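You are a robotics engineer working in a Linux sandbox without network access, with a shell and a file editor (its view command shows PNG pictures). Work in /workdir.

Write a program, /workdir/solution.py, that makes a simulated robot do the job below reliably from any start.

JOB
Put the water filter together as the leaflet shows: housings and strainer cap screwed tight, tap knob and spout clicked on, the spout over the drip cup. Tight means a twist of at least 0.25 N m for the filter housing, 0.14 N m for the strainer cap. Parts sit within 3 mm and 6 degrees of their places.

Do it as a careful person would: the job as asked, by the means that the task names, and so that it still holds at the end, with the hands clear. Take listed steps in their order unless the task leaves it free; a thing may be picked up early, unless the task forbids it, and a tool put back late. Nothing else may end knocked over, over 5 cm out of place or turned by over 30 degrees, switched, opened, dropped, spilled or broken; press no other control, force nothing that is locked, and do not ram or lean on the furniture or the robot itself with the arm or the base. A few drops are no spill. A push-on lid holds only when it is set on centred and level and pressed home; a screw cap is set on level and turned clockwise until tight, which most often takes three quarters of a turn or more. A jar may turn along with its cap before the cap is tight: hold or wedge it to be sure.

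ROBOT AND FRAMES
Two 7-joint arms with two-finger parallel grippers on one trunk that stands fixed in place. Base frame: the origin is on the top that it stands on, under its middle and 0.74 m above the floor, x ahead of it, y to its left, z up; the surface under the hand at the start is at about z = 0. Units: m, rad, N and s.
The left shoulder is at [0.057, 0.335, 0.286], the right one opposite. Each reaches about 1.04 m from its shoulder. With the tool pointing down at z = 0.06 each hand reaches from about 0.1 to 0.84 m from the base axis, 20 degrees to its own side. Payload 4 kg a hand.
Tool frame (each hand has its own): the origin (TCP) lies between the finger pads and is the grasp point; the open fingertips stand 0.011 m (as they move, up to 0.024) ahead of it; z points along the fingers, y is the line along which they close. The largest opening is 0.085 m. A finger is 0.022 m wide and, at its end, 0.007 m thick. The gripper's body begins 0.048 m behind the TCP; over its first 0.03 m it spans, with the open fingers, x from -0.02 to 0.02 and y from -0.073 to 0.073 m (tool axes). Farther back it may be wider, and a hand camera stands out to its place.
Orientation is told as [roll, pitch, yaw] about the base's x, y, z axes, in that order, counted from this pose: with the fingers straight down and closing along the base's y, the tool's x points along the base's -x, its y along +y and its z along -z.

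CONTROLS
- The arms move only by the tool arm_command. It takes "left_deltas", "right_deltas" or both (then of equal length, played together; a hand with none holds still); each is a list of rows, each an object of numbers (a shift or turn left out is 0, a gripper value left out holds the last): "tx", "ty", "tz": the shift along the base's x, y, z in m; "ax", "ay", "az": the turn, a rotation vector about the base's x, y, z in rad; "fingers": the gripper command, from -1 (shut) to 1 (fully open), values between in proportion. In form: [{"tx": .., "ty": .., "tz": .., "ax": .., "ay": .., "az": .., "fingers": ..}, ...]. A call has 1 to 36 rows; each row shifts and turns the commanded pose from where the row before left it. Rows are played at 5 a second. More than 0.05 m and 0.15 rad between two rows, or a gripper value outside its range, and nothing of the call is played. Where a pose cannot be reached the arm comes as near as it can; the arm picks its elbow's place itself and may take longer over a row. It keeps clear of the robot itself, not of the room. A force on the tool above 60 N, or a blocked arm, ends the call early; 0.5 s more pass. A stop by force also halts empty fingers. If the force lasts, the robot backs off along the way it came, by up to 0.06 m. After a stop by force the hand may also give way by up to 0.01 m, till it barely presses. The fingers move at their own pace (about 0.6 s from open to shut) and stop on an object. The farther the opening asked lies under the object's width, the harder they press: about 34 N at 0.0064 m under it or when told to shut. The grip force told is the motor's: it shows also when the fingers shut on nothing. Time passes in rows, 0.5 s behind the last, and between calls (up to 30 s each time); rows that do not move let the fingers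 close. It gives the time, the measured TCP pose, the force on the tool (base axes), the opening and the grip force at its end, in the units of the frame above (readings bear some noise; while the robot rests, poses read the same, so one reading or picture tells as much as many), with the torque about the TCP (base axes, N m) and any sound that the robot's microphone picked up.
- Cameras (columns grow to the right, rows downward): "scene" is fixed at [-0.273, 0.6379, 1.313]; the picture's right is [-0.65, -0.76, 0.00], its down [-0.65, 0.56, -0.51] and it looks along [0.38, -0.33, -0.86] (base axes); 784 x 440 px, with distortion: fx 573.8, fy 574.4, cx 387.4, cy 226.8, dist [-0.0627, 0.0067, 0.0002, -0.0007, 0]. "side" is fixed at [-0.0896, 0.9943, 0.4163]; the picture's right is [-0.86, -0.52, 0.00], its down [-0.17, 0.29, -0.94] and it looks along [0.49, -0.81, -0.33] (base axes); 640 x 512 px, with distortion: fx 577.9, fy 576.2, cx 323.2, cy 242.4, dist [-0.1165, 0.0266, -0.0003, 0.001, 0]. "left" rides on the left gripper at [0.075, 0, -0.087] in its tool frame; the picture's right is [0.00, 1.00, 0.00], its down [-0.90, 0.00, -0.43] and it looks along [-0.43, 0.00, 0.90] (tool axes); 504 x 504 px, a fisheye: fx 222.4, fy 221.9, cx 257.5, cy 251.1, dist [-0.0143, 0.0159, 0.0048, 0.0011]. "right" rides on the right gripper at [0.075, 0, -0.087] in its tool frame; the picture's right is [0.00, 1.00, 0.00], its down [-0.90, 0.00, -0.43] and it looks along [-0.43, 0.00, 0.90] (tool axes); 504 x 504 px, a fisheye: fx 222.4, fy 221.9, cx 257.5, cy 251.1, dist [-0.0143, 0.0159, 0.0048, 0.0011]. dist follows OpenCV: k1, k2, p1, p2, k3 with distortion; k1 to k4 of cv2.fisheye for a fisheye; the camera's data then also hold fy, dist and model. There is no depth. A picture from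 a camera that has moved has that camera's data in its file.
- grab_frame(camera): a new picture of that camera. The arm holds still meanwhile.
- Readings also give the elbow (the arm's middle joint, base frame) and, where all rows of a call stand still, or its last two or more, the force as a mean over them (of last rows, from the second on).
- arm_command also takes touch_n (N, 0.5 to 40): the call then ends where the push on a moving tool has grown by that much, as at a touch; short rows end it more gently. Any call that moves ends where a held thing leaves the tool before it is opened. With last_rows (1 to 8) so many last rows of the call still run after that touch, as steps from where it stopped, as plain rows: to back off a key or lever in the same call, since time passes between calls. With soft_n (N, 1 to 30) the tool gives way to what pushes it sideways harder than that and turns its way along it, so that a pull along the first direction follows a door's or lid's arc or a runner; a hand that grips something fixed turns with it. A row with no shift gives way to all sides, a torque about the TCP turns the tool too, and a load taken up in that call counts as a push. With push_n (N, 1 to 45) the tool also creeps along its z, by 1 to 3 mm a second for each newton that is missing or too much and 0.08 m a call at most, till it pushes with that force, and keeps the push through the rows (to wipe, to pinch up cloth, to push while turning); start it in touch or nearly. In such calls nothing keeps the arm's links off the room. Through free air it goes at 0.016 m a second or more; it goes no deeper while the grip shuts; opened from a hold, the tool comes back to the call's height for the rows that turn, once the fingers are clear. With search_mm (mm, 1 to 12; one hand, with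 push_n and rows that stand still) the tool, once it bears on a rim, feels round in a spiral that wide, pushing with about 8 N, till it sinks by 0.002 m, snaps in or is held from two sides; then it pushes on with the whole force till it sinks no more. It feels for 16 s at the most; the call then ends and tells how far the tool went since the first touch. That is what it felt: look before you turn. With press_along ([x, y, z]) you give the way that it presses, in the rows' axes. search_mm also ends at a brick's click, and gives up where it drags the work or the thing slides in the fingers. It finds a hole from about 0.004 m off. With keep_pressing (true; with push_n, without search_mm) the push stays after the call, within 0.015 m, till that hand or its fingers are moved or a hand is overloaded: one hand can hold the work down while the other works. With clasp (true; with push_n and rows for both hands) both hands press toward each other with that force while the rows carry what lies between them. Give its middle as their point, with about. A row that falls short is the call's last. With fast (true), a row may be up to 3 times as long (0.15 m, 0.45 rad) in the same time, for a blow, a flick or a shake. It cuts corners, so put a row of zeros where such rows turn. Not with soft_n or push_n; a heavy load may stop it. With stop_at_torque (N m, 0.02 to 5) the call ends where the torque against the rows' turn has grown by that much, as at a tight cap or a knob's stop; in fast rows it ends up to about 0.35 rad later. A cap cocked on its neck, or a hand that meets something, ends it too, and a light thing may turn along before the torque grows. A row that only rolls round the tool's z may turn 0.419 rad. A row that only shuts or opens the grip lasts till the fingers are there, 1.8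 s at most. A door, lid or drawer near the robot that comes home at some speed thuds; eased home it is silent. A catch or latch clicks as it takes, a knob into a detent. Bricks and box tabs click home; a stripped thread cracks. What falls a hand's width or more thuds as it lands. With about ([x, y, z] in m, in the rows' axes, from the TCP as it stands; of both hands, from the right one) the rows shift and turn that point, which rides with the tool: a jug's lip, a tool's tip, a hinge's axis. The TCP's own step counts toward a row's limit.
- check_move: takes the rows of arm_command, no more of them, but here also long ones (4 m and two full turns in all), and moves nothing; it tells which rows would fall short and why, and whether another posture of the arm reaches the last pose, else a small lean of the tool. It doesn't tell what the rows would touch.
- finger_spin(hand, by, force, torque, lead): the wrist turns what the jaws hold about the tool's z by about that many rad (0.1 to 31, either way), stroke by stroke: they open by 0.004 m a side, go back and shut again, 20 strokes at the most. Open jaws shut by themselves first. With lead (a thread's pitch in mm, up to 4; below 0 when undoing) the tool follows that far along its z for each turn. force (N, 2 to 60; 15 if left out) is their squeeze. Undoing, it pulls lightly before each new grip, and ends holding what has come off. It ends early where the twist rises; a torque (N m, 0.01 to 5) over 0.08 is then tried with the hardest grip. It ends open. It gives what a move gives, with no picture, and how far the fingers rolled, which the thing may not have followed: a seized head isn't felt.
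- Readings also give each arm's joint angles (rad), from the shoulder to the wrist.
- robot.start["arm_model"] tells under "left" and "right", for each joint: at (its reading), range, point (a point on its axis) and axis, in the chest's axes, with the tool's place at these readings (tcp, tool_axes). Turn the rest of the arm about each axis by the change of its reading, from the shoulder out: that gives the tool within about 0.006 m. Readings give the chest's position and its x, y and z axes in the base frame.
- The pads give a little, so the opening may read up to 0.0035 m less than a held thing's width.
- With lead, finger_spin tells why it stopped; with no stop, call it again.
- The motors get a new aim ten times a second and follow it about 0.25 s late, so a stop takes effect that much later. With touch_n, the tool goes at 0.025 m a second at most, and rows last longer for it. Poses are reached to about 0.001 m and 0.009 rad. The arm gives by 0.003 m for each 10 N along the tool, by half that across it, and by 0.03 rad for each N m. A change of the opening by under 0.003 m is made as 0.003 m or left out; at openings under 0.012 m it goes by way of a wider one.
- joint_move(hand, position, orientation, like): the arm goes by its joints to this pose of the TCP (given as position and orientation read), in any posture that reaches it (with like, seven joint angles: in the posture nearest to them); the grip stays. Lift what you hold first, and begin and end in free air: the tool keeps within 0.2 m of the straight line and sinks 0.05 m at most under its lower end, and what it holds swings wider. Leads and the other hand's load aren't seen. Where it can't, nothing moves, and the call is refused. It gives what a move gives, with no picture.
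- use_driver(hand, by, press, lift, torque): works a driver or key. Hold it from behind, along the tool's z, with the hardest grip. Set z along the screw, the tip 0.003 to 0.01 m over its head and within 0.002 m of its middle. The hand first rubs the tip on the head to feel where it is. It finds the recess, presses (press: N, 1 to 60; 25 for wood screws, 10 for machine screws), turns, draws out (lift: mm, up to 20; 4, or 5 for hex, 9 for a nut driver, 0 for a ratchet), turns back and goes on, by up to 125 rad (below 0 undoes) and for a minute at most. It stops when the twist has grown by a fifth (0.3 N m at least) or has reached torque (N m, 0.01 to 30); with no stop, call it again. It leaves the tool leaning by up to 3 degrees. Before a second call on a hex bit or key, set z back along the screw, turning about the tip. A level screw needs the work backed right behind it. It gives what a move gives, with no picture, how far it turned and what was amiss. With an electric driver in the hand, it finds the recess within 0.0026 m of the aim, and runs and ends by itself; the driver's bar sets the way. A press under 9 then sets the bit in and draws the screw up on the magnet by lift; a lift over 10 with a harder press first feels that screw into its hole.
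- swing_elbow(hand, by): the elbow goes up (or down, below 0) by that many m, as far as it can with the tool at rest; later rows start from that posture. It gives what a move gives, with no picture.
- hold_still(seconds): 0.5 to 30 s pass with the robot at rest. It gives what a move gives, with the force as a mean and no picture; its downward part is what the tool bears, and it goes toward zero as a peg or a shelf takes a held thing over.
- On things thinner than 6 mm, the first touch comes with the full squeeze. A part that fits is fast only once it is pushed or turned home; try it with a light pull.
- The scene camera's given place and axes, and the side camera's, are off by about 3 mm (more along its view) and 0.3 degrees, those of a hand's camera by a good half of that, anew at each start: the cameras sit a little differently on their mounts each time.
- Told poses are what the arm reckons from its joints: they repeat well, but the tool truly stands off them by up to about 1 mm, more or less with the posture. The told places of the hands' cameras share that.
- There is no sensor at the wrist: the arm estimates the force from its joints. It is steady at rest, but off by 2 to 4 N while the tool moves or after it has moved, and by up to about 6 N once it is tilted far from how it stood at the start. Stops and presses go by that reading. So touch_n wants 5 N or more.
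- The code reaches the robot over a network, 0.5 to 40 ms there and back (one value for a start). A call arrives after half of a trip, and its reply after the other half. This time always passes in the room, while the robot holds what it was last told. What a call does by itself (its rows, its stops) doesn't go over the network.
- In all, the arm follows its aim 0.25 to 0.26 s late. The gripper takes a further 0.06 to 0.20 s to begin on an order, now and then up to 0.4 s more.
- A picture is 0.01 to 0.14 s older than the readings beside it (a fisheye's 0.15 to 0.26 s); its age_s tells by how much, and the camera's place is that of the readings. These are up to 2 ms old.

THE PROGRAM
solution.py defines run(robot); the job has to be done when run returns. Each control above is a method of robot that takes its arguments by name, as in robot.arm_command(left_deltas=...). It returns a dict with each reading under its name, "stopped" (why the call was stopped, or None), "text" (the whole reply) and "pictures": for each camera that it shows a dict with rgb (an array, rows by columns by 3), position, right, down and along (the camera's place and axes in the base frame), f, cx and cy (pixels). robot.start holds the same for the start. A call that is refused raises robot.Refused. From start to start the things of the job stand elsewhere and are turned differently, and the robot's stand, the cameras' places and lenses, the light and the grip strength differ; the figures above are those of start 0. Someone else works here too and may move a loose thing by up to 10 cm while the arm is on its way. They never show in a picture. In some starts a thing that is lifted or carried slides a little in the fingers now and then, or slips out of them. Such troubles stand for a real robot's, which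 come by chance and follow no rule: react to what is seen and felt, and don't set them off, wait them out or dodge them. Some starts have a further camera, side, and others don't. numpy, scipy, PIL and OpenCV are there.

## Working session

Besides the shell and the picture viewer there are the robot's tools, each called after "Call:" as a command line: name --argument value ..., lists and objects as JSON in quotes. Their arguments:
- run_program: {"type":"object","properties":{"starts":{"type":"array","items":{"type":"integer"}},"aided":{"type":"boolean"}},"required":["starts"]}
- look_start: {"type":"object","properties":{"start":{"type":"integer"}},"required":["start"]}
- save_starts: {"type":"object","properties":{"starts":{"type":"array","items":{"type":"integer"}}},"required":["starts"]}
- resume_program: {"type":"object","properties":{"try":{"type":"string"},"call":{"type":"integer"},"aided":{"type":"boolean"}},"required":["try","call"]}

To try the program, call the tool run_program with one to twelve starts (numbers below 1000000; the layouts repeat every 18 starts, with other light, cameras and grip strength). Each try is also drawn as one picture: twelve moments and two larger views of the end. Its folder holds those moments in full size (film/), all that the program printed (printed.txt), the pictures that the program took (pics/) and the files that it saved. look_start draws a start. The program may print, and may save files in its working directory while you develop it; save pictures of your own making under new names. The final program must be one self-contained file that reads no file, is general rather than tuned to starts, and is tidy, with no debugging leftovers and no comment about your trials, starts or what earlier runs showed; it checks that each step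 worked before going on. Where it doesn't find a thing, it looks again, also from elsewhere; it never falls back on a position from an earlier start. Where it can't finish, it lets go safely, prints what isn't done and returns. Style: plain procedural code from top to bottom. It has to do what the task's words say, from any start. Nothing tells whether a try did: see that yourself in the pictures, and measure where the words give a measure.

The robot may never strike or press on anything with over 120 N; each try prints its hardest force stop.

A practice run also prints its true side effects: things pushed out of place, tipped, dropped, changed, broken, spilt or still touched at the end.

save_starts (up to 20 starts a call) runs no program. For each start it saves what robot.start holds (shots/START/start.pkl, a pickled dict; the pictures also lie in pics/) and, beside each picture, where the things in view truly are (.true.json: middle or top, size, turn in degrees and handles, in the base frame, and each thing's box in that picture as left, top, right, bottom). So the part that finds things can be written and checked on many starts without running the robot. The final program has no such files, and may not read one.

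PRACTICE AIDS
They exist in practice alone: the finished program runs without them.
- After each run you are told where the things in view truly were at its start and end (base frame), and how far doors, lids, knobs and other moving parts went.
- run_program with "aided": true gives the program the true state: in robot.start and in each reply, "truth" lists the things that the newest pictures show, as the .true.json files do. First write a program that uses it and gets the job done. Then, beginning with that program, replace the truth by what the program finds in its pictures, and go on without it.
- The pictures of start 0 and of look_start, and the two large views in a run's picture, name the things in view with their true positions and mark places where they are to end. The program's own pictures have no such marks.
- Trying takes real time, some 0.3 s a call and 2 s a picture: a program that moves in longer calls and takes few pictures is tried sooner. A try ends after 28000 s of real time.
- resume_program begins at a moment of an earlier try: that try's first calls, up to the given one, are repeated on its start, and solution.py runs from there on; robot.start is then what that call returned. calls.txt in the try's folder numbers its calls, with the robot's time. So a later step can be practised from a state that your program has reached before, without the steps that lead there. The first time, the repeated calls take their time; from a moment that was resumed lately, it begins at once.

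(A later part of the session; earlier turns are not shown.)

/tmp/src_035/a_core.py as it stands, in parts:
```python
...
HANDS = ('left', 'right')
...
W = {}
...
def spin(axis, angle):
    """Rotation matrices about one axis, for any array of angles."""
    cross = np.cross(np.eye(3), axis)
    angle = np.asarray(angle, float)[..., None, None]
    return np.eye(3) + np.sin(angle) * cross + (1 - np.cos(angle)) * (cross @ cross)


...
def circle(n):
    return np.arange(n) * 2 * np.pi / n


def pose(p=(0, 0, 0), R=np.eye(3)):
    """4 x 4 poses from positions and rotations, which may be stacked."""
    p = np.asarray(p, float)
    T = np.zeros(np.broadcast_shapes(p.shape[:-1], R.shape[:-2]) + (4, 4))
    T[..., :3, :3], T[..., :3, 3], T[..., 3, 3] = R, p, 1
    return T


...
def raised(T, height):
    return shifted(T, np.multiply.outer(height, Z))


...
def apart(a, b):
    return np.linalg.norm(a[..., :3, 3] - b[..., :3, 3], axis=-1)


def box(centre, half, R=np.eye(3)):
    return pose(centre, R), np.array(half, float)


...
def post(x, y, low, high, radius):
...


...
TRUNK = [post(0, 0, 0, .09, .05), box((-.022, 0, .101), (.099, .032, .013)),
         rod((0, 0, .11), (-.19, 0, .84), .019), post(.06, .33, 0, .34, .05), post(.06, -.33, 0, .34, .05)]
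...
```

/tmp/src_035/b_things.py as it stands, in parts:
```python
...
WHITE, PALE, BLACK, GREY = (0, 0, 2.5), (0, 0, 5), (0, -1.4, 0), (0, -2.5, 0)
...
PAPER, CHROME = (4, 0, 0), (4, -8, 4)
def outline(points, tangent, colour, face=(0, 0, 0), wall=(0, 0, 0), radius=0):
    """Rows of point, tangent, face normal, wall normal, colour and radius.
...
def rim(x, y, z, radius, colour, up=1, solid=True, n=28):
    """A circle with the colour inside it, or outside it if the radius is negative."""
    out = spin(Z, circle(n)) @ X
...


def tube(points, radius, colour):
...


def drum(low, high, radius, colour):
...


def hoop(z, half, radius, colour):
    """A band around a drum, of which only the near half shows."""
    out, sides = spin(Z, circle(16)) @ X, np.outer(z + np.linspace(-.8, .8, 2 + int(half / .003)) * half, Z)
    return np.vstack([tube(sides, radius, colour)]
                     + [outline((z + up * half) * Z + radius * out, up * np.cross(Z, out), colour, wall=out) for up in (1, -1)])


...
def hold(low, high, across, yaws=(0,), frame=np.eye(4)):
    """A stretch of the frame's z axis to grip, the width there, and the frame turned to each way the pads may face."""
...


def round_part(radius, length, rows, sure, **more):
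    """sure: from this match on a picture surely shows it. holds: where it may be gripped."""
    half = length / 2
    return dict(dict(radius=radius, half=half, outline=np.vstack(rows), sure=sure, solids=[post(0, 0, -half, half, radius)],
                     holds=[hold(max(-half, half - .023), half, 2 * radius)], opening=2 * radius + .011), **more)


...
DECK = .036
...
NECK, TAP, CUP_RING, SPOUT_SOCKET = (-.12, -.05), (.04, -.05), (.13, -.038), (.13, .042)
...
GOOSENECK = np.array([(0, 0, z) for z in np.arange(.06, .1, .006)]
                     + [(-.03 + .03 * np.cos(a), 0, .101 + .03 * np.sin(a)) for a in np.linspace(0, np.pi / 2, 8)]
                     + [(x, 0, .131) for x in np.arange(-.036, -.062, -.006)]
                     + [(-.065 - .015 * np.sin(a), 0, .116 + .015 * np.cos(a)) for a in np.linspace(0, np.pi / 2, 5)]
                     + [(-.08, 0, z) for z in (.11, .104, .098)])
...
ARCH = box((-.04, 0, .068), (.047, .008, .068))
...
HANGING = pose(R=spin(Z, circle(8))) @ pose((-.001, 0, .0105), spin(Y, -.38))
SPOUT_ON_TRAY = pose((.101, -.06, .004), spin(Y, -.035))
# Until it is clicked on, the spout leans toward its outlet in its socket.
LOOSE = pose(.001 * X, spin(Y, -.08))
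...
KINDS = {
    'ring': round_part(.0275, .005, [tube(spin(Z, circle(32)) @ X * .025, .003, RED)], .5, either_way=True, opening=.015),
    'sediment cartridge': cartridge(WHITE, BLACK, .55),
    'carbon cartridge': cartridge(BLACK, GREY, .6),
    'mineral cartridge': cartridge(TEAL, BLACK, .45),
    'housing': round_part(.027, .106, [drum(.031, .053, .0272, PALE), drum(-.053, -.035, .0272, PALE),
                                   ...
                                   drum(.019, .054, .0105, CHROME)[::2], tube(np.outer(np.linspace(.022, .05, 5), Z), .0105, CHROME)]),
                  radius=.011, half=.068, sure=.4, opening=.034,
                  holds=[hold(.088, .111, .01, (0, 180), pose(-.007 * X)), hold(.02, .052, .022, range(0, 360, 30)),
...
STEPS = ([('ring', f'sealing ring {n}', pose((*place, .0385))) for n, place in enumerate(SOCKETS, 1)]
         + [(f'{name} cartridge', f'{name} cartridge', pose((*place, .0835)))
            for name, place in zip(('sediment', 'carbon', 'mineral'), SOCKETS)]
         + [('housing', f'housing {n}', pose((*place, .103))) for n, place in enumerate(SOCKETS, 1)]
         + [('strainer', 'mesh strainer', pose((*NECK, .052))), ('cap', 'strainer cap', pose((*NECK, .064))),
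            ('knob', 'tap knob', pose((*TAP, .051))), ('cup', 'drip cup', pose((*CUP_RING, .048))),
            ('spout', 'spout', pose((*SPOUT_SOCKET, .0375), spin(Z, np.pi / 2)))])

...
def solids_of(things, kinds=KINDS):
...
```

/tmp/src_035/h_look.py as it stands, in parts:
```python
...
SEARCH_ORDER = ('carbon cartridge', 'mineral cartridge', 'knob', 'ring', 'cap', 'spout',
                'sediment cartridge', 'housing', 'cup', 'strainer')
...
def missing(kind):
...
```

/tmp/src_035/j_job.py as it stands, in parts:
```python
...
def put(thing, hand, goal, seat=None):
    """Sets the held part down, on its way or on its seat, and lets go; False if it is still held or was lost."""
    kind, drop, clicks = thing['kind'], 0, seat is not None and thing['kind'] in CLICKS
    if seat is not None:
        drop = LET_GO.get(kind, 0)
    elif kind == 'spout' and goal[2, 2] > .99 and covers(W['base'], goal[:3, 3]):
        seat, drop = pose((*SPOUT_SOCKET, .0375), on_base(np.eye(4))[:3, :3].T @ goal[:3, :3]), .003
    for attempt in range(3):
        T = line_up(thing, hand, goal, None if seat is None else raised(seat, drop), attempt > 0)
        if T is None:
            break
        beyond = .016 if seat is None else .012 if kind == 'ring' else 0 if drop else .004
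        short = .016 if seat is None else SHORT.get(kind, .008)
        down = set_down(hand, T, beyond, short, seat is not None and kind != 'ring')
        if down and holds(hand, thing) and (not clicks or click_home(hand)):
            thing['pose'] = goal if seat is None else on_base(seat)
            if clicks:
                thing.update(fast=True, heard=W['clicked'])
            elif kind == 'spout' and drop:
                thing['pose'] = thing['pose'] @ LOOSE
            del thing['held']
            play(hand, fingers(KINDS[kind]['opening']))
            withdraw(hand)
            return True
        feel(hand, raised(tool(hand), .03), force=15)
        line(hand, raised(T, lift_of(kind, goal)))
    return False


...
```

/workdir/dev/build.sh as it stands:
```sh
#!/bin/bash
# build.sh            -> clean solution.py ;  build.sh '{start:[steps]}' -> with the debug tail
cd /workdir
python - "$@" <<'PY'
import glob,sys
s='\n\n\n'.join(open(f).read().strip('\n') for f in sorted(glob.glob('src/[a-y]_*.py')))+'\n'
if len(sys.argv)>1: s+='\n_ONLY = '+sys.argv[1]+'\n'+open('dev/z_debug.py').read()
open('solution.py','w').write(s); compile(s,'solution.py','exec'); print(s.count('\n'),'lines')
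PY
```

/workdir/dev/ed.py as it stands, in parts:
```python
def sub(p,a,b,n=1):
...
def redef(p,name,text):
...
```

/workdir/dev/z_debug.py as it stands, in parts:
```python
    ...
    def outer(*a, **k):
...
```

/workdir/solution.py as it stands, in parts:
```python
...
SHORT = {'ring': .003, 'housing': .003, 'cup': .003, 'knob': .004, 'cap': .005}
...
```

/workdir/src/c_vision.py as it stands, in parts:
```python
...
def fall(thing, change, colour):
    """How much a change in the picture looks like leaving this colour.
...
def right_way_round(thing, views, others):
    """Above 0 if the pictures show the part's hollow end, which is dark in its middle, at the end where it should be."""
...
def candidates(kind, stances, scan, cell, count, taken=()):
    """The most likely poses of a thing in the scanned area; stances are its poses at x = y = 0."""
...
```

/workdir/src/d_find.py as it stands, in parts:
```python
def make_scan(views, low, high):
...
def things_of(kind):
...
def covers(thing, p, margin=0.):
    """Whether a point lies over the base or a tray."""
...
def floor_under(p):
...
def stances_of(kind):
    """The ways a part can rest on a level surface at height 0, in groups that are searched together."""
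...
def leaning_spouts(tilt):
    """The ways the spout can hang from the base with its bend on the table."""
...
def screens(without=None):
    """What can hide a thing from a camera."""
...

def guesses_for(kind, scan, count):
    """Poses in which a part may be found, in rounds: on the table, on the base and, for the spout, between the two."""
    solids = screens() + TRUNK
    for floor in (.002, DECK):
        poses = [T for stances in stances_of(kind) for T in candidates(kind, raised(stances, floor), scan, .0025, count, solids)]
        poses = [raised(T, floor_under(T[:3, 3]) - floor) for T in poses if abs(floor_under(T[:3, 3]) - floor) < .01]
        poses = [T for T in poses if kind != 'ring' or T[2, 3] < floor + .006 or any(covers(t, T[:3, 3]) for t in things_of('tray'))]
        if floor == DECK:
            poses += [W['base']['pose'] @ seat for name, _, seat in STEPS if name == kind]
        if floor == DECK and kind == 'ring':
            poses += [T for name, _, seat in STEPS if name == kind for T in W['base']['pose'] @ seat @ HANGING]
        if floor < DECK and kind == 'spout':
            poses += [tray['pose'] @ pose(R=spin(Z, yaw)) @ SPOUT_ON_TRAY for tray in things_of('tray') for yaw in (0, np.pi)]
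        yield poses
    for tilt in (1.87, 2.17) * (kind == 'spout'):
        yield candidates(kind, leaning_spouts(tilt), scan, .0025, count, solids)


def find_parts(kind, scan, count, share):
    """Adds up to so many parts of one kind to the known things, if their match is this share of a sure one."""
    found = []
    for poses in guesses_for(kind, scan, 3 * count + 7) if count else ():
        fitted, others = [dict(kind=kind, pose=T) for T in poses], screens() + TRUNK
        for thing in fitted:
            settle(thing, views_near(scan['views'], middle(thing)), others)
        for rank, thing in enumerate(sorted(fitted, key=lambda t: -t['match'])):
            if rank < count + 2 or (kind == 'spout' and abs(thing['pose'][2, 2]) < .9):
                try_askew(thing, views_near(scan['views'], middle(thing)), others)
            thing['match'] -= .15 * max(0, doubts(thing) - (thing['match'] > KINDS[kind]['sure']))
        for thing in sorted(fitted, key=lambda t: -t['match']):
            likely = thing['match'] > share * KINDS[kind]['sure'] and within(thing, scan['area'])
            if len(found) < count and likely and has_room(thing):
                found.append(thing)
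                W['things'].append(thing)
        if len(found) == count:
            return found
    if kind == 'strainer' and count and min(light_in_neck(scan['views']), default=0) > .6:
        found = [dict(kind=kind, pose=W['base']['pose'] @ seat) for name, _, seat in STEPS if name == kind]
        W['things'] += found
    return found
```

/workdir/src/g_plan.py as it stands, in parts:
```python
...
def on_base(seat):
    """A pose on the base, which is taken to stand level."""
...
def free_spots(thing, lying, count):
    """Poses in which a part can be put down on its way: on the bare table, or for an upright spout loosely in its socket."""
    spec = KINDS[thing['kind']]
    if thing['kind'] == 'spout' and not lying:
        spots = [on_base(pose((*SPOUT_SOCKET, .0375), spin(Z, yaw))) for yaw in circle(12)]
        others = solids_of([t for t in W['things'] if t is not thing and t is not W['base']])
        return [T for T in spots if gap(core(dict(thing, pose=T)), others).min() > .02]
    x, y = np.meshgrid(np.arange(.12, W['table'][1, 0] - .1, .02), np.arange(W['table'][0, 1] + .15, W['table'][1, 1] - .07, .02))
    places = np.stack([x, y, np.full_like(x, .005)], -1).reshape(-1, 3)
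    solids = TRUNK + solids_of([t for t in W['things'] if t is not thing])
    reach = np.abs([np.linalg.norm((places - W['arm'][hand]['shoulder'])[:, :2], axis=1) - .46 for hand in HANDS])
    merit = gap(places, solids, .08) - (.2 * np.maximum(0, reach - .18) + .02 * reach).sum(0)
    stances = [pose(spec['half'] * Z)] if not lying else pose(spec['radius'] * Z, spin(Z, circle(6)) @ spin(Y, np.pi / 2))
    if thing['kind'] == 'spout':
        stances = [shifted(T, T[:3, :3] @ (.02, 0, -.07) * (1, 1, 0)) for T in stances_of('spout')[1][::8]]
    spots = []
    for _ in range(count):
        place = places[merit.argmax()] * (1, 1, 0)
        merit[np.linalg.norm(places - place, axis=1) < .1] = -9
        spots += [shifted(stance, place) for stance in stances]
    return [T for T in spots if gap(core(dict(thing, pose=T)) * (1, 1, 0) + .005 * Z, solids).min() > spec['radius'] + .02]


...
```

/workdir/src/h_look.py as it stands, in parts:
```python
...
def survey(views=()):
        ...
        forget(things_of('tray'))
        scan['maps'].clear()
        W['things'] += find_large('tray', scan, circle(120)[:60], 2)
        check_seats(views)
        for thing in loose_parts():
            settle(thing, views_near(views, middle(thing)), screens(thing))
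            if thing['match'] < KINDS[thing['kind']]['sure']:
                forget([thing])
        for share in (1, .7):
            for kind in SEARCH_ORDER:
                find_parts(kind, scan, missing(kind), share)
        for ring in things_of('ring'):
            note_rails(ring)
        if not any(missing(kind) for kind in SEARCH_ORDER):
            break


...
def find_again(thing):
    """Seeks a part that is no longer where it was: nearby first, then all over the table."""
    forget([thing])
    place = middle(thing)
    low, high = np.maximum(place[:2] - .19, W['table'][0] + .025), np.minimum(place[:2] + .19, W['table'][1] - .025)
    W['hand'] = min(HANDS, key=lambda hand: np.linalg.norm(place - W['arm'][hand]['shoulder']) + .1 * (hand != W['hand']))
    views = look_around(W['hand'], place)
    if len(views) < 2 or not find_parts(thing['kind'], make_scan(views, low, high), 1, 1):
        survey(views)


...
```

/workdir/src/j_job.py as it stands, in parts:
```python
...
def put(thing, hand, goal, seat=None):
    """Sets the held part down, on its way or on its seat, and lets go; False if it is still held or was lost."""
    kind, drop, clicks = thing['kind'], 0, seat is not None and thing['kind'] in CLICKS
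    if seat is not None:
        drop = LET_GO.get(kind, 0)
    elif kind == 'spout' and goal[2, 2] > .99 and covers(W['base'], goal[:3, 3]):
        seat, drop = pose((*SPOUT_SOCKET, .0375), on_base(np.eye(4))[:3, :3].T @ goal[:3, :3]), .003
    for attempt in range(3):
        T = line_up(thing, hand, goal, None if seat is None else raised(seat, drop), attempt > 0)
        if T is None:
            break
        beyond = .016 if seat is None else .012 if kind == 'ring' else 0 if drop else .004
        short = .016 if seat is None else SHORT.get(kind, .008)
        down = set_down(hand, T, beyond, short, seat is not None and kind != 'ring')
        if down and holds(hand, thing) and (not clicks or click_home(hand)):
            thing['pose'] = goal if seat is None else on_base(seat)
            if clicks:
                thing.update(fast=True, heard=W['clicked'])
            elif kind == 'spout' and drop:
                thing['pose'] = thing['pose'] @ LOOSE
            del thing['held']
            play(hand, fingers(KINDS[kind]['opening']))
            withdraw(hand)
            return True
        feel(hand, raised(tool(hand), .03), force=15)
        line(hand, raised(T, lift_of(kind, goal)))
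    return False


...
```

```bash
cd /workdir && python - <<'EOF'
exec(open('/workdir/dev/ed.py').read())
sub('d_find.py',"""        if floor < DECK and kind == 'spout':""","""        if floor == DECK and kind == 'spout':
            poses += list(W['base']['pose'] @ pose(SPOUT_SEAT[:3, 3], spin(Z, circle(24))) @ LOOSE)
        if floor < DECK and kind == 'spout':""")
sub('b_things.py',"""            ('spout', 'spout', pose((*SPOUT_SOCKET, .0375), spin(Z, np.pi / 2)))])""","""            ('spout', 'spout', SPOUT_SEAT)])""")
sub('b_things.py',"""# Until it is clicked on, the spout leans""","""SPOUT_SEAT = pose((*SPOUT_SOCKET, .0375), spin(Z, np.pi / 2))
# Until it is clicked on, the spout leans""")
sub('g_plan.py',"on_base(pose((*SPOUT_SOCKET, .0375), spin(Z, yaw)))","on_base(pose(SPOUT_SEAT[:3, 3], spin(Z, yaw)))")
sub('j_job.py',"pose((*SPOUT_SOCKET, .0375), on_base","pose(SPOUT_SEAT[:3, 3], on_base")
sub('d_find.py',"likely = thing['match'] > share * KINDS[kind]['sure'] and","likely = thing['match'] > (share + (1 - share) / 2 * (kind == 'spout')) * KINDS[kind]['sure'] and")
EOF
W=200 dev/lg.sh 034_start59 238 345 | cut -c1-200 | tail -62; python dev/t81.py 034_start59:342:437 | cut -c1-200
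```

```text
 ring@[250. 172. 14.] err [ 0.1 -0.3 -0.6] tilt 0.0/0 m0.85
 ring@[250. 260. 14.] err [-0.3 0.3 -0.6] tilt 0.0/0 m0.82
 ring@[ 259. -450. 15.] err [ 0.6 -0.9 -0.4] tilt 0.0/0 m0.86
 cap@[451. 131. 19.] err [ 0.3 -0.5 -0.2] tilt 0.0/0 m0.81
 sedi@[355. 217. 52.] err [ 0.8 0.9 -0.4] tilt 0.0/0 m0.73
 hous@[156. -60. 28.] err [ 0.3 -0.3 0.8] tilt 89.7/90 m0.82
 hous@[ 439. -481. 32.] err [ 0.6 -1. 1.3] tilt 89.9/90 m0.84
 hous@[407. 226. 32.] err [1.1 0.6 0.8] tilt 89.7/90 m0.78
 cup@[ 167. -228. 12.] err [ 1.1 -0.3 -0.1] tilt 0.0/0 m0.76
 stra@[553. 223. 16.] err [1.1 0.6 0.1] tilt 0.0/0 m0.65
 tray@[340.7 189.3 -0.2] tilt 0 m0.48
 tray@[ 348.9 -506.7 -0.1] tilt 0 m0.47
 spou@[ 340. -367. 12.] err [ 2.8 1.1 -0.3] tilt 81.3/85 m0.48
 table [ -95. -815. 720. 480.] [cpu 6.8]
 238.8 <put_aside None [cpu 7.0]
 238.8 <advance True [cpu 8.8]
 238.8 >advance 13
 238.8 <plan_move (5.661,right,<[ 350.8 -419.7 39.4] 41deg>,0.01,<[ 385. -270.4 38. ] 0deg>) [cpu 3.7]
 238.8 >pick spou right <[ 350.8 -419.7 39.4] 41deg> 0.01
 238.8 >calibrate_hand right
 238.8 <calibrate_hand None True [ 1.5 0.3 -0.3] [ 0.6 -0.3 -0.6] 
 262.6 #112 r grip -> [ 340.4 -451. 168.3] F [2.6 0.3 1.6] Tz 0.29 w 34.1 
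 263.6 <follow_parts None spou@[ 340. -369. 12.] err [ 3.1 -0.5 0. ] tilt 81.6/85 m0.43 
 268.0 #115 r 19x[ 4.1 -1.3 -91. 0.1 -0.5 2.8] {'touch_n': 7} -> [ 344. -451.7 77. ] F [1.9 0.5 1.3] Tz 0.23 w 34.1 
 269.0 <follow_parts None spou@[ 341. -367. 12.] err [ 3.8 1.3 -0.2] tilt 81.5/85 m0.43 
 269.8 #118 r 1x[-1.3 2.1 0.5 -0.2 0.2 -1.8] -> [ 342.9 -451. 77. ] F [2.4 0.2 1.3] Tz 0.30 w 34.1 
 272.5 #119 r 11x[ 10. 31.8 -37.5 -0.1 0.2 0.2] {'touch_n': 7} -> [ 352.7 -418.1 39.9] F [ 2.4 -0.2 1.3] Tz 0.36 w 34.1 
 273.6 #120 r grip -> [ 353. -418.4 39.9] F [ 2.2 -0.3 1.1] Tz 0.34 w 9.9 
 275.3 #121 r 6x[-0.3 0.3 25. 0. 0. 0. ] {'touch_n': 12} -> [ 352.5 -419. 65.4] F [ 2.4 -1. -0.7] Tz 0.36 w 9.9 
 277.2 #122 r 7x[ 0.2 0.9 129.9 0.1 0. 0.1] -> [ 352.6 -418.1 195.8] F [1.7 0.4 0.4] Tz 0.15 w 9.9 
 277.2 <pick True 
 277.2 >put spou right <[ 385. -270.4 38. ] 0deg>
 286.7 <follow_load True spou@[ 419. -252. 218.] err [-0.3 -0.8 -3.2] tilt 0.2/4 m0.16 
 286.7 >look_from_side spou right
 294.0 <look_from_side (view) 
 295.0 <follow_load True spou@[ 419. -251. 218.] err [-0.4 -0.5 -3.4] tilt 0.1/4 m0.17 
 295.0 <follow_base True base@[ 343. -141. 29.] err [ 1.3 -1.1 0.1] tilt 0.1/0 yaw -90.1/-90.0 m0.75 
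 296.6 #132 r 1x[-1.7 -1.1 0.2 -0.1 -0. -0.2] -> [ 384.2 -292.1 251. ] F [1.5 0.5 0.6] Tz 0.10 w 9.9 
 300.5 #133 r 17x[ -0.1 0.3 -80.8 -0.1 -0. -0.1] {'touch_n': 7} -> [ 383.9 -291.9 169.7] F [2.1 0.2 1.4] Tz 0.19 w 9.9 
 301.5 <follow_base True base@[ 343. -141. 29.] err [ 1.2 -0.6 -0.2] tilt 0.0/0 yaw -90.1/-90.0 m0.58 
 302.3 #136 r 1x[ 0.2 0.7 0. -0.1 -0. 0.3] -> [ 383.8 -291.8 169.8] F [ 2.2 -0.5 1.3] Tz 0.17 w 9.9 
 302.3 >set_down right <[ 384.1 -291.2 142. ] 46deg> 0 0.008 True
 304.3 #137 r 6x[ 0.3 0.6 -21.8 0.3 0.3 -0.2] {'touch_n': 7} -> [ 383.9 -289.6 150.7] F [2.5 0.3 1.2] Tz 0.20 w 9.9 STOP6 touch
 305.3 #138 r 1x[ 0.2 -1.6 -2.7 -0.4 -0. -0.3] {'touch_n': 7} -> [ 383.8 -290.9 151.6] F [ 2.8 -0.9 1.8] Tz 0.14 w 9.9 STOP1 touch
 322.4 #139 r 6x[0. 0. 0. 0. 0. 0.] {'push_n': 9, 'press_along': [0, 0, -1], 'search_mm': 5} -> [ 382.9 -295.8 148.5] F [3.6 0.9 6.2] Tz 0.23 w 9.9 
 323.5 #140 r 4x[ 0. 0. -6.5 0. 0. 0. ] {'touch_n': 6} -> [ 383. -295. 148.3] F [ 3.3 -0.2 2.2] Tz 0.26 w 9.6 STOP3 touch
 323.5 <set_down True 
 324.7 #141 r grip -> [ 382. -295.9 148.4] F [ 3. -0.2 1.3] Tz 0.27 w 33.5 
 326.2 #142 r 5x[ 0.1 -14.3 13.9 0. 0. 0. ] {'touch_n': 12} -> [ 382.2 -310.5 162.3] F [2.8 0.1 1.4] Tz 0.27 w 33.5 
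 326.9 #143 r 1x[ -0.1 -21.2 21. 0. 0.1 0.1] -> [ 382.2 -332.2 183.5] F [3.4 0.9 1.7] Tz 0.32 w 33.5 
 327.6 #144 r 1x[-0.1 0.5 -0.2 0. 0.1 0.1] -> [ 381.8 -331.3 183.4] F [3.6 0.4 1.5] Tz 0.34 w 33.5 
 327.6 <put True [cpu 1.5]
 327.6 <advance True [cpu 5.4]
 327.6 >advance 13
 327.6 <plan_move (1.443,right,<[ 398.2 -263. 152.8] 5deg>,0.01,None) [cpu 1.4]
 327.6 >pick spou right <[ 398.2 -263. 152.8] 5deg> 0.01
 327.6 >calibrate_hand right
 327.6 <calibrate_hand None True [ 1.5 0.3 -0.3] [ 0.6 -0.3 -0.6] 
 340.0 #149 r grip -> [ 401.6 -261.1 202.7] F [ 0. 0.1 -1.5] Tz -0.10 w 33.5 
 341.0 <follow_parts spou spou@[ 421. -250. 102.] err [-47.2 -67.1 86.2] tilt 4.6/96 m0.43 
 341.9 #152 r grip -> [ 401.7 -261.1 202.7] F [-0.1 0. -1.6] Tz -0.10 w 33.5 
 341.9 >find_again spou
034_start59:342:437 14 {'name': 'spout', 'centre': [0.468, -0.183, 0.016], 'size': [0.022, 0.097, 0.136], 'yaw': -15.0, 'tilt': 96, 'foot_top_z': [-0.012, 0.044]} [ -95. -815.  720.  480.]
 round 0 rank 10 d 7 m 0.56 -> 0.56 err [ 0.8 -2.3 -5.3] True False
 round 0 rank 12 d 7 m 0.41 -> 0.44 err [-5.   0.9  0.9] True True
 round 2 rank 0 d 10 m 0.40 -> 0.45 err [ 0.4 -1.4  5.7] True False
 round 2 rank 9 d 19 m 0.29 -> 0.29 err [-2. -6. 17.] True False
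 round 3 rank 7 d 30 m 0.34 -> 0.34 err [ 3.7 14.3 25.9] True False
 round 3 rank 2 d 33 m 0.40 -> 0.40 err [-5.9 10.2 30.1] True True
```

View /workdir/dev/a.png

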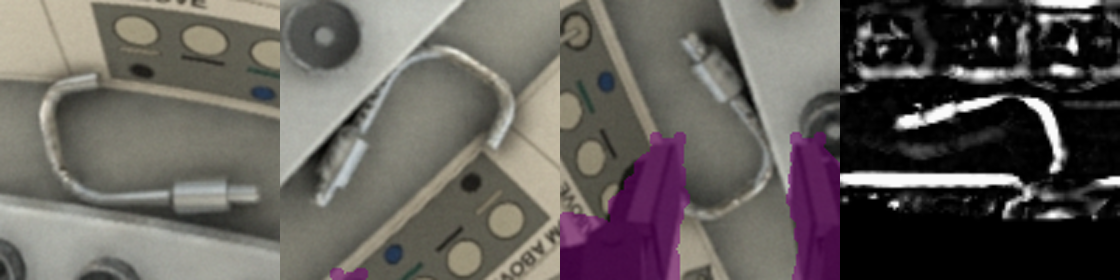

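```bash
cd /workdir && python - <<'EOF'
exec(open('/workdir/dev/ed.py').read())
sub('j_job.py',"short = .016 if seat is None else SHORT.get(kind, .008)","short = .016 if seat is None else SHORT.get(kind, .008) - drop * (kind == 'spout')")
EOF
dev/build.sh; awk 'length>125 {print FILENAME":"FNR": "length": "$0}' src/*.py | cut -c1-210; python -m pyflakes solution.py 2>&1 | head
```

```text
1891 lines
src/b_things.py:40: 128:                      + [outline((z + up * half) * Z + radius * out, up * np.cross(Z, out), colour, wall=out) for up in (1, -1)])
src/b_things.py:108: 141:     'cup': round_part(.024, .024, [rim(0, 0, end * .012, radius, WHITE, end, False) for end, radius in ((1, .024), (1, -.0205), (-1, .024))],
src/b_things.py:112: 127:                   side=np.vstack([tube(GOOSENECK, .0047, CHROME), tube(np.outer(np.linspace(.003, .016, 4), Z), .0055, CHROME),
src/b_things.py:113: 135:                                    drum(.019, .054, .0105, CHROME)[::2], tube(np.outer(np.linspace(.022, .05, 5), Z), .0105, CHROME)]),
src/b_things.py:138: 127:                     solids=[(BOARD @ pose((0, 0, -.06)), np.array([.155, .212, .062])), box((.12, 0, .02), (.09, .212, .02))]),
src/c_vision.py:122: 130:     before, top, after = [fall(thing, part / level, colour[:, None]) for part in (change[:, :-2], change[:, 1:-1], change[:, 2:])]
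src/c_vision.py:218: 126: STANDING, LYING, ASKEW = (.02, .02, .0002, .0005, .0005, .3), (.02, .02, .001, .015, .015, .3), (.02, .02, .005, .15, .15, .3)
src/c_vision.py:248: 142:     return np.minimum(np.maximum(*[cv2.morphologyEx(flat @ np.float32(colour), cv2.MORPH_TOPHAT, disc) for colour in (PALE, (2, -4, 2))]), .5)
src/d_find.py:83: 132:     return min(S[2, 3] - abs(S[2, 2]) * half[1] - np.hypot(*S[2, :2]) * half[0] for S, half in solids_of([dict(kind=kind, pose=T)]))
src/d_find.py:103: 134:         lead = thing.get('lead', 0) / 2 + options[0]['match'] - options[1]['match'] + .15 * right_way_round(options[0], views, others)
src/d_find.py:171: 129:         poses = [T for stances in stances_of(kind) for T in candidates(kind, raised(stances, floor), scan, .0025, count, solids)]
src/d_find.py:173: 133:         poses = [T for T in poses if kind != 'ring' or T[2, 3] < floor + .006 or any(covers(t, T[:3, 3]) for t in things_of('tray'))]
src/d_find.py:181: 126:             poses += [tray['pose'] @ pose(R=spin(Z, yaw)) @ SPOUT_ON_TRAY for tray in things_of('tray') for yaw in (0, np.pi)]
src/d_find.py:199: 137:             likely = thing['match'] > (share + (1 - share) / 2 * (kind == 'spout')) * KINDS[kind]['sure'] and within(thing, scan['area'])
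src/e_move.py:81: 126:     arches = [(thing['pose'] @ ARCH[0], ARCH[1]) for thing in things if thing['kind'] == 'spout' and thing['pose'][2, 2] > .9]
src/e_move.py:123: 134:                      for pan in (start[0], (start[0] + goal[0]) / 2, goal[0], 0) for lean, bend in ((.2, 1.8), (.2, 1.5), (-.1, 1.5))]
src/e_move.py:124: 128:     ways = [[q for q in (start, a, hub, b, goal) if q is not None] for a, hub, b in itertools.product(stops[0], hubs, stops[1])]
src/g_plan.py:83: 140:     for weight, amount, enough in ((1.2, tight[0], .006), (1.5, tight[1], .02), (1, slack.min(0), .3), (.7, np.abs(q[..., 5]).min(0), .45)):
src/g_plan.py:112: 130:     x, y = np.meshgrid(np.arange(.12, W['table'][1, 0] - .1, .02), np.arange(W['table'][0, 1] + .15, W['table'][1, 1] - .07, .02))
src/g_plan.py:158: 126:     return (cost[best], HANDS[best[0]], tools[best], widths[best[1]], spots[first[best]]) if np.isfinite(cost[best]) else None
src/g_plan.py:162: 129:     """The ways to push or roll a part: where the fingertips start, their stroke, how far the part goes, and whether it rolls."""
src/g_plan.py:177: 126:     """The hand, its pose, its stroke and whether that rolls the part, to bring it to where fingers fit around it; or None."""
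src/g_plan.py:208: 136:                 options.append((worst.min() + 200 / stroke + .5 * (hand != W['hand']), hand, tools[worst.argmin()], np.radians(stroke)))
src/h_look.py:84: 132:     return share > (.6 if thing['kind'] == 'spout' else .7) and apart(seen['pose'], thing['pose']) < .005 and not (flipped or hangs)
src/j_job.py:113: 130:     """Carries the held part to just over its goal, or its seat if it has one, and gives the tool's pose for it there, or None."""
python3.13: No module named pyflakes
```

```bash
cd /workdir && python - <<'EOF'
exec(open('/workdir/dev/ed.py').read())
sub('b_things.py',"""    return np.vstack([tube(sides, radius, colour)]
                     + [outline((z + up * half) * Z + radius * out, up * np.cross(Z, out), colour, wall=out) for up in (1, -1)])""",
"""    rims = [outline((z + up * half) * Z + radius * out, up * np.cross(Z, out), colour, wall=out) for up in (1, -1)]
    return np.vstack([tube(sides, radius, colour), *rims])""")
sub('b_things.py',"""[rim(0, 0, end * .012, radius, WHITE, end, False) for end, radius in ((1, .024), (1, -.0205), (-1, .024))],""",
"""[rim(0, 0, end * .012, radius, WHITE, end, False)
                                   for end, radius in ((1, .024), (1, -.0205), (-1, .024))],""")
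sub('b_things.py',"""                  side=np.vstack([tube(GOOSENECK, .0047, CHROME), tube(np.outer(np.linspace(.003, .016, 4), Z), .0055, CHROME),
                                   drum(.019, .054, .0105, CHROME)[::2], tube(np.outer(np.linspace(.022, .05, 5), Z), .0105, CHROME)]),""",
"""                  side=np.vstack([tube(GOOSENECK, .0047, CHROME), tube(np.linspace(.003 * Z, .016 * Z, 4), .0055, CHROME),
                                  drum(.019, .054, .0105, CHROME)[::2],
                                  tube(np.linspace(.022 * Z, .05 * Z, 5), .0105, CHROME)]),""")
sub('b_things.py',"""np.array([.155, .212, .062])), box((.12, 0, .02), (.09, .212, .02))]),""","""np.array([.155, .212, .062])),
                            box((.12, 0, .02), (.09, .212, .02))]),""")
sub('b_things.py',"radius=.011, half=.068, sure=.4, opening=.034,","radius=.011, half=.068, sure=.4, least=.34, opening=.034,")
sub('b_things.py',"""sure: from this match on a picture surely shows it. holds: where it may be gripped.""","""sure: from this match on a picture surely shows it, below least surely not. holds: where it may be gripped.""")
sub('b_things.py',"""    return dict(dict(radius=radius, half=half, outline=np.vstack(rows), sure=sure, solids=[post(0, 0, -half, half, radius)],
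                     holds=[hold(max(-half, half - .023), half, 2 * radius)], opening=2 * radius + .011), **more)""",
"""    return dict(dict(radius=radius, half=half, outline=np.vstack(rows), sure=sure, least=.7 * sure,
                     solids=[post(0, 0, -half, half, radius)], opening=2 * radius + .011,
                     holds=[hold(max(-half, half - .023), half, 2 * radius)]), **more)""")
sub('d_find.py',"""def find_parts(kind, scan, count, share):
    \"\"\"Adds up to so many parts of one kind to the known things, if their match is this share of a sure one.\"\"\"""",
"""def find_parts(kind, scan, count, level):
    \"\"\"Adds up to so many parts of one kind to the known things, if their match has this level: sure or least.\"\"\"""")
sub('d_find.py',"(share + (1 - share) / 2 * (kind == 'spout')) * KINDS[kind]['sure'] and","KINDS[kind][level] and")
sub('h_look.py',"""        for share in (1, .7):
            for kind in SEARCH_ORDER:
                find_parts(kind, scan, missing(kind), share)""","""        for level, kind in itertools.product(('sure', 'least'), SEARCH_ORDER):
            find_parts(kind, scan, missing(kind), level)""")
sub('h_look.py',"make_scan(views, low, high), 1, 1):","make_scan(views, low, high), 1, 'sure'):")
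sub('c_vision.py',"""    before, top, after = [fall(thing, part / level, colour[:, None]) for part in (change[:, :-2], change[:, 1:-1], change[:, 2:])]""",
"""    before, top, after = [fall(thing, part / level, colour[:, None])
                          for part in (change[:, :-2], change[:, 1:-1], change[:, 2:])]""")
sub('c_vision.py',"""STANDING, LYING, ASKEW = (.02, .02, .0002, .0005, .0005, .3), (.02, .02, .001, .015, .015, .3), (.02, .02, .005, .15, .15, .3)""",
"""STANDING = (.02, .02, .0002, .0005, .0005, .3)
LYING = (.02, .02, .001, .015, .015, .3)
ASKEW = (.02, .02, .005, .15, .15, .3)""")
sub('c_vision.py',"""    return np.minimum(np.maximum(*[cv2.morphologyEx(flat @ np.float32(colour), cv2.MORPH_TOPHAT, disc) for colour in (PALE, (2, -4, 2))]), .5)""",
"""    streaks = [cv2.morphologyEx(flat @ np.float32(colour), cv2.MORPH_TOPHAT, disc) for colour in (PALE, (2, -4, 2))]
    return np.minimum(np.maximum(*streaks), .5)""")
sub('d_find.py',"""    return min(S[2, 3] - abs(S[2, 2]) * half[1] - np.hypot(*S[2, :2]) * half[0] for S, half in solids_of([dict(kind=kind, pose=T)]))""",
"""    return min(S[2, 3] - abs(S[2, 2]) * half[1] - np.hypot(*S[2, :2]) * half[0]
               for S, half in solids_of([dict(kind=kind, pose=T)]))""")
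sub('d_find.py',"""        lead = thing.get('lead', 0) / 2 + options[0]['match'] - options[1]['match'] + .15 * right_way_round(options[0], views, others)""",
"""        lead = thing.get('lead', 0) / 2 + options[0]['match'] - options[1]['match']
        lead += .15 * right_way_round(options[0], views, others)""")
redef('d_find.py','guesses_for','''
def guesses_for(kind, scan, count):
    """Poses in which a part may be found, in rounds: on the table, on the base and, for the spout, between the two."""
    solids, trays = screens() + TRUNK, things_of('tray')
    seats = np.array([W['base']['pose'] @ seat for name, _, seat in STEPS if name == kind])
    for floor in (.002, DECK):
        poses = [T for stances in stances_of(kind)
                 for T in candidates(kind, raised(stances, floor), scan, .0025, count, solids)]
        poses = [raised(T, floor_under(T[:3, 3]) - floor) for T in poses if abs(floor_under(T[:3, 3]) - floor) < .01]
        if kind == 'ring':
            poses = [T for T in poses if T[2, 3] < floor + .006 or any(covers(tray, T[:3, 3]) for tray in trays)]
        if floor == DECK:
            poses += list(seats)
        if floor == DECK and kind == 'ring':
            poses += [T for seat in seats for T in seat @ HANGING]
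        if floor == DECK and kind == 'spout':
            poses += list(seats @ pose(R=spin(Z, circle(24))) @ LOOSE)
        if floor < DECK and kind == 'spout':
            poses += [tray['pose'] @ pose(R=R) @ SPOUT_ON_TRAY for tray in trays for R in spin(Z, circle(2))]
        yield poses
    if kind == 'spout':
        for tilt in (1.87, 2.17):
            yield candidates(kind, leaning_spouts(tilt), scan, .0025, count, solids)
''')
sub('e_move.py',"""    arches = [(thing['pose'] @ ARCH[0], ARCH[1]) for thing in things if thing['kind'] == 'spout' and thing['pose'][2, 2] > .9]""",
"""    arches = [(t['pose'] @ ARCH[0], ARCH[1]) for t in things if t['kind'] == 'spout' and t['pose'][2, 2] > .9]""")
sub('e_move.py',"""                     for pan in (start[0], (start[0] + goal[0]) / 2, goal[0], 0) for lean, bend in ((.2, 1.8), (.2, 1.5), (-.1, 1.5))]
    ways = [[q for q in (start, a, hub, b, goal) if q is not None] for a, hub, b in itertools.product(stops[0], hubs, stops[1])]""",
"""                     for pan in (start[0], (start[0] + goal[0]) / 2, goal[0], 0)
                     for lean, bend in ((.2, 1.8), (.2, 1.5), (-.1, 1.5))]
    ways = [[q for q in (start, *via, goal) if q is not None] for via in itertools.product(stops[0], hubs, stops[1])]""")
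sub('g_plan.py',"""(1.5, tight[1], .02), (1, slack.min(0), .3), (.7,""","""(1.5, tight[1], .02),
                                   (1, slack.min(0), .3), (.7,""")
sub('g_plan.py',"""    x, y = np.meshgrid(np.arange(.12, W['table'][1, 0] - .1, .02), np.arange(W['table'][0, 1] + .15, W['table'][1, 1] - .07, .02))""",
"""    (_, right), (front, left) = W['table']
    x, y = np.meshgrid(np.arange(.12, front - .1, .02), np.arange(right + .15, left - .07, .02))""")
sub('g_plan.py',"""    return (cost[best], HANDS[best[0]], tools[best], widths[best[1]], spots[first[best]]) if np.isfinite(cost[best]) else None""",
"""    if cost[best] == np.inf:
        return None
    return cost[best], HANDS[best[0]], tools[best], widths[best[1]], spots[first[best]]""")
sub('g_plan.py',"The ways to push or roll a part: where the fingertips start, their stroke, how far the part goes, and whether it rolls.","The ways to push or roll a part: the fingertips' start and stroke, how far the part goes, and whether it rolls.")
sub('g_plan.py',"The hand, its pose, its stroke and whether that rolls the part, to bring it to where fingers fit around it; or None.","The hand, its pose, its stroke and whether that rolls the part, to bring it where fingers fit around it; or None.")
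sub('g_plan.py',"""                options.append((worst.min() + 200 / stroke + .5 * (hand != W['hand']), hand, tools[worst.argmin()], np.radians(stroke)))""",
"""                total = worst.min() + 200 / stroke + .5 * (hand != W['hand'])
                options.append((total, hand, tools[worst.argmin()], np.radians(stroke)))""")
sub('h_look.py',"""    return share > (.6 if thing['kind'] == 'spout' else .7) and apart(seen['pose'], thing['pose']) < .005 and not (flipped or hangs)""",
"""    there = share > (.6 if thing['kind'] == 'spout' else .7) and apart(seen['pose'], thing['pose']) < .005
    return there and not (flipped or hangs)""")
sub('j_job.py',"Carries the held part to just over its goal, or its seat if it has one, and gives the tool's pose for it there, or None.","Carries the held part to just over its seat, or else its goal, and gives the tool's pose for it there, or None.")
EOF
sed -i "s/,1,.3)/,1,'least')/" dev/t76.py
dev/build.sh; awk 'length>125 {print FILENAME":"FNR": "length}' src/*.py; (OMP_NUM_THREADS=1 python dev/t76.py 0 1 2 3 4 5 6 7 8 > /tmp/o0 2>&1 &) ; OMP_NUM_THREADS=1 python dev/t76.py 9 10 11 12 13 14 15 16 17 > /tmp/o1 2>&1; sleep 15; cat /tmp/o0 /tmp/o1
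```

```text
1911 lines
#0 27s missing [] err [-1.4  1.8 -0.4] yaw 0.5 m0.47 false 
#1 25s missing [] err [-1.1  0.  -0.2] yaw 0.3 m0.47 false 
#2 25s missing [] err [ 0.   0.9 -0. ] yaw 0.8 m0.53 false [224.4  12.6  -0.1] m0.34
#3 26s missing [] err [-1.4  0.1 -0. ] yaw -0.0 m0.46 false 
#4 25s missing [] err [1.1 0.3 0. ] yaw 1.8 m0.47 false 
#5 24s missing [] err [-0.9  1.5  0. ] yaw 0.7 m0.51 false 
#6 23s missing [] err [-2.6  0.  -0. ] yaw 0.5 m0.51 false 
#7 23s missing [] err [ 0.9 -1.1 -0.1] yaw 2.0 m0.43 false 
#9 25s missing [] err [-2.5 -0.5 -0.1] yaw 0.6 m0.51 false [179.5  -9.2  -0.1] m0.35
#10 24s missing [] err [ 0.8  1.9 -0. ] yaw 0.9 m0.50 false 
#11 25s missing [] err [-0.6  0.2 -0.1] yaw 0.6 m0.52 false 
#12 25s missing [] err [-2.2  0.7 -0. ] yaw 1.3 m0.45 false 
#13 25s missing [] err [-1.2  0.3 -0. ] yaw 0.9 m0.49 false 
#14 23s missing [] err [0.3 1.3 0. ] yaw 0.2 m0.47 false 
#15 22s missing [] err [-2.5  0.7  0.2] yaw 1.5 m0.45 false [294.3 222.1   3.9] m0.34
#16 23s missing [] err [-0.2  0.5 -0. ] yaw 0.5 m0.52 false [ 477.6 -531.9   -0.1] m0.34
#17 24s missing [] err [-1.  -0.1  0. ] yaw 1.3 m0.42 false 
```

```bash
cd /workdir && tail -1 /tmp/o0; for r in runs/029_* runs/032_* runs/033_* runs/034_* runs/028_*; do grep -m1 "<find_parts (spou)" $r/log.txt | awk '{for(i=1;i<=NF;i++) if($i ~ /^m0/) printf "%s ", $i}'; done; echo
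```

```text
#8 24s missing [] err [-2.2 -0.1 -0.2] yaw 1.1 m0.49 false 
m0.49 m0.45 m0.41 m0.48 m0.54 m0.51 m0.48 m0.50 m0.45 m0.54 m0.50 m0.48 m0.47 m0.45 m0.40 m0.48 m0.56 m0.52 m0.46 m0.50 m0.45 m0.54 m0.50 m0.47 m0.51 m0.47 m0.50 m0.47 m0.49 m0.50 m0.48 m0.47 m0.51 m0.46 m0.48 m0.47 m0.50 m0.50 m0.46 m0.50 m0.48 m0.50 m0.46 m0.52 m0.51 m0.48 m0.49 m0.51 m0.50 m0.40 m0.44 m0.46 
```

```bash
cd /workdir
dev/build.sh "{'limit':3300,'drop':{'spout':1},'seed':5}"; rm -rf /tmp/src_036; cp -r src /tmp/src_036
```

```text
2141 lines
```

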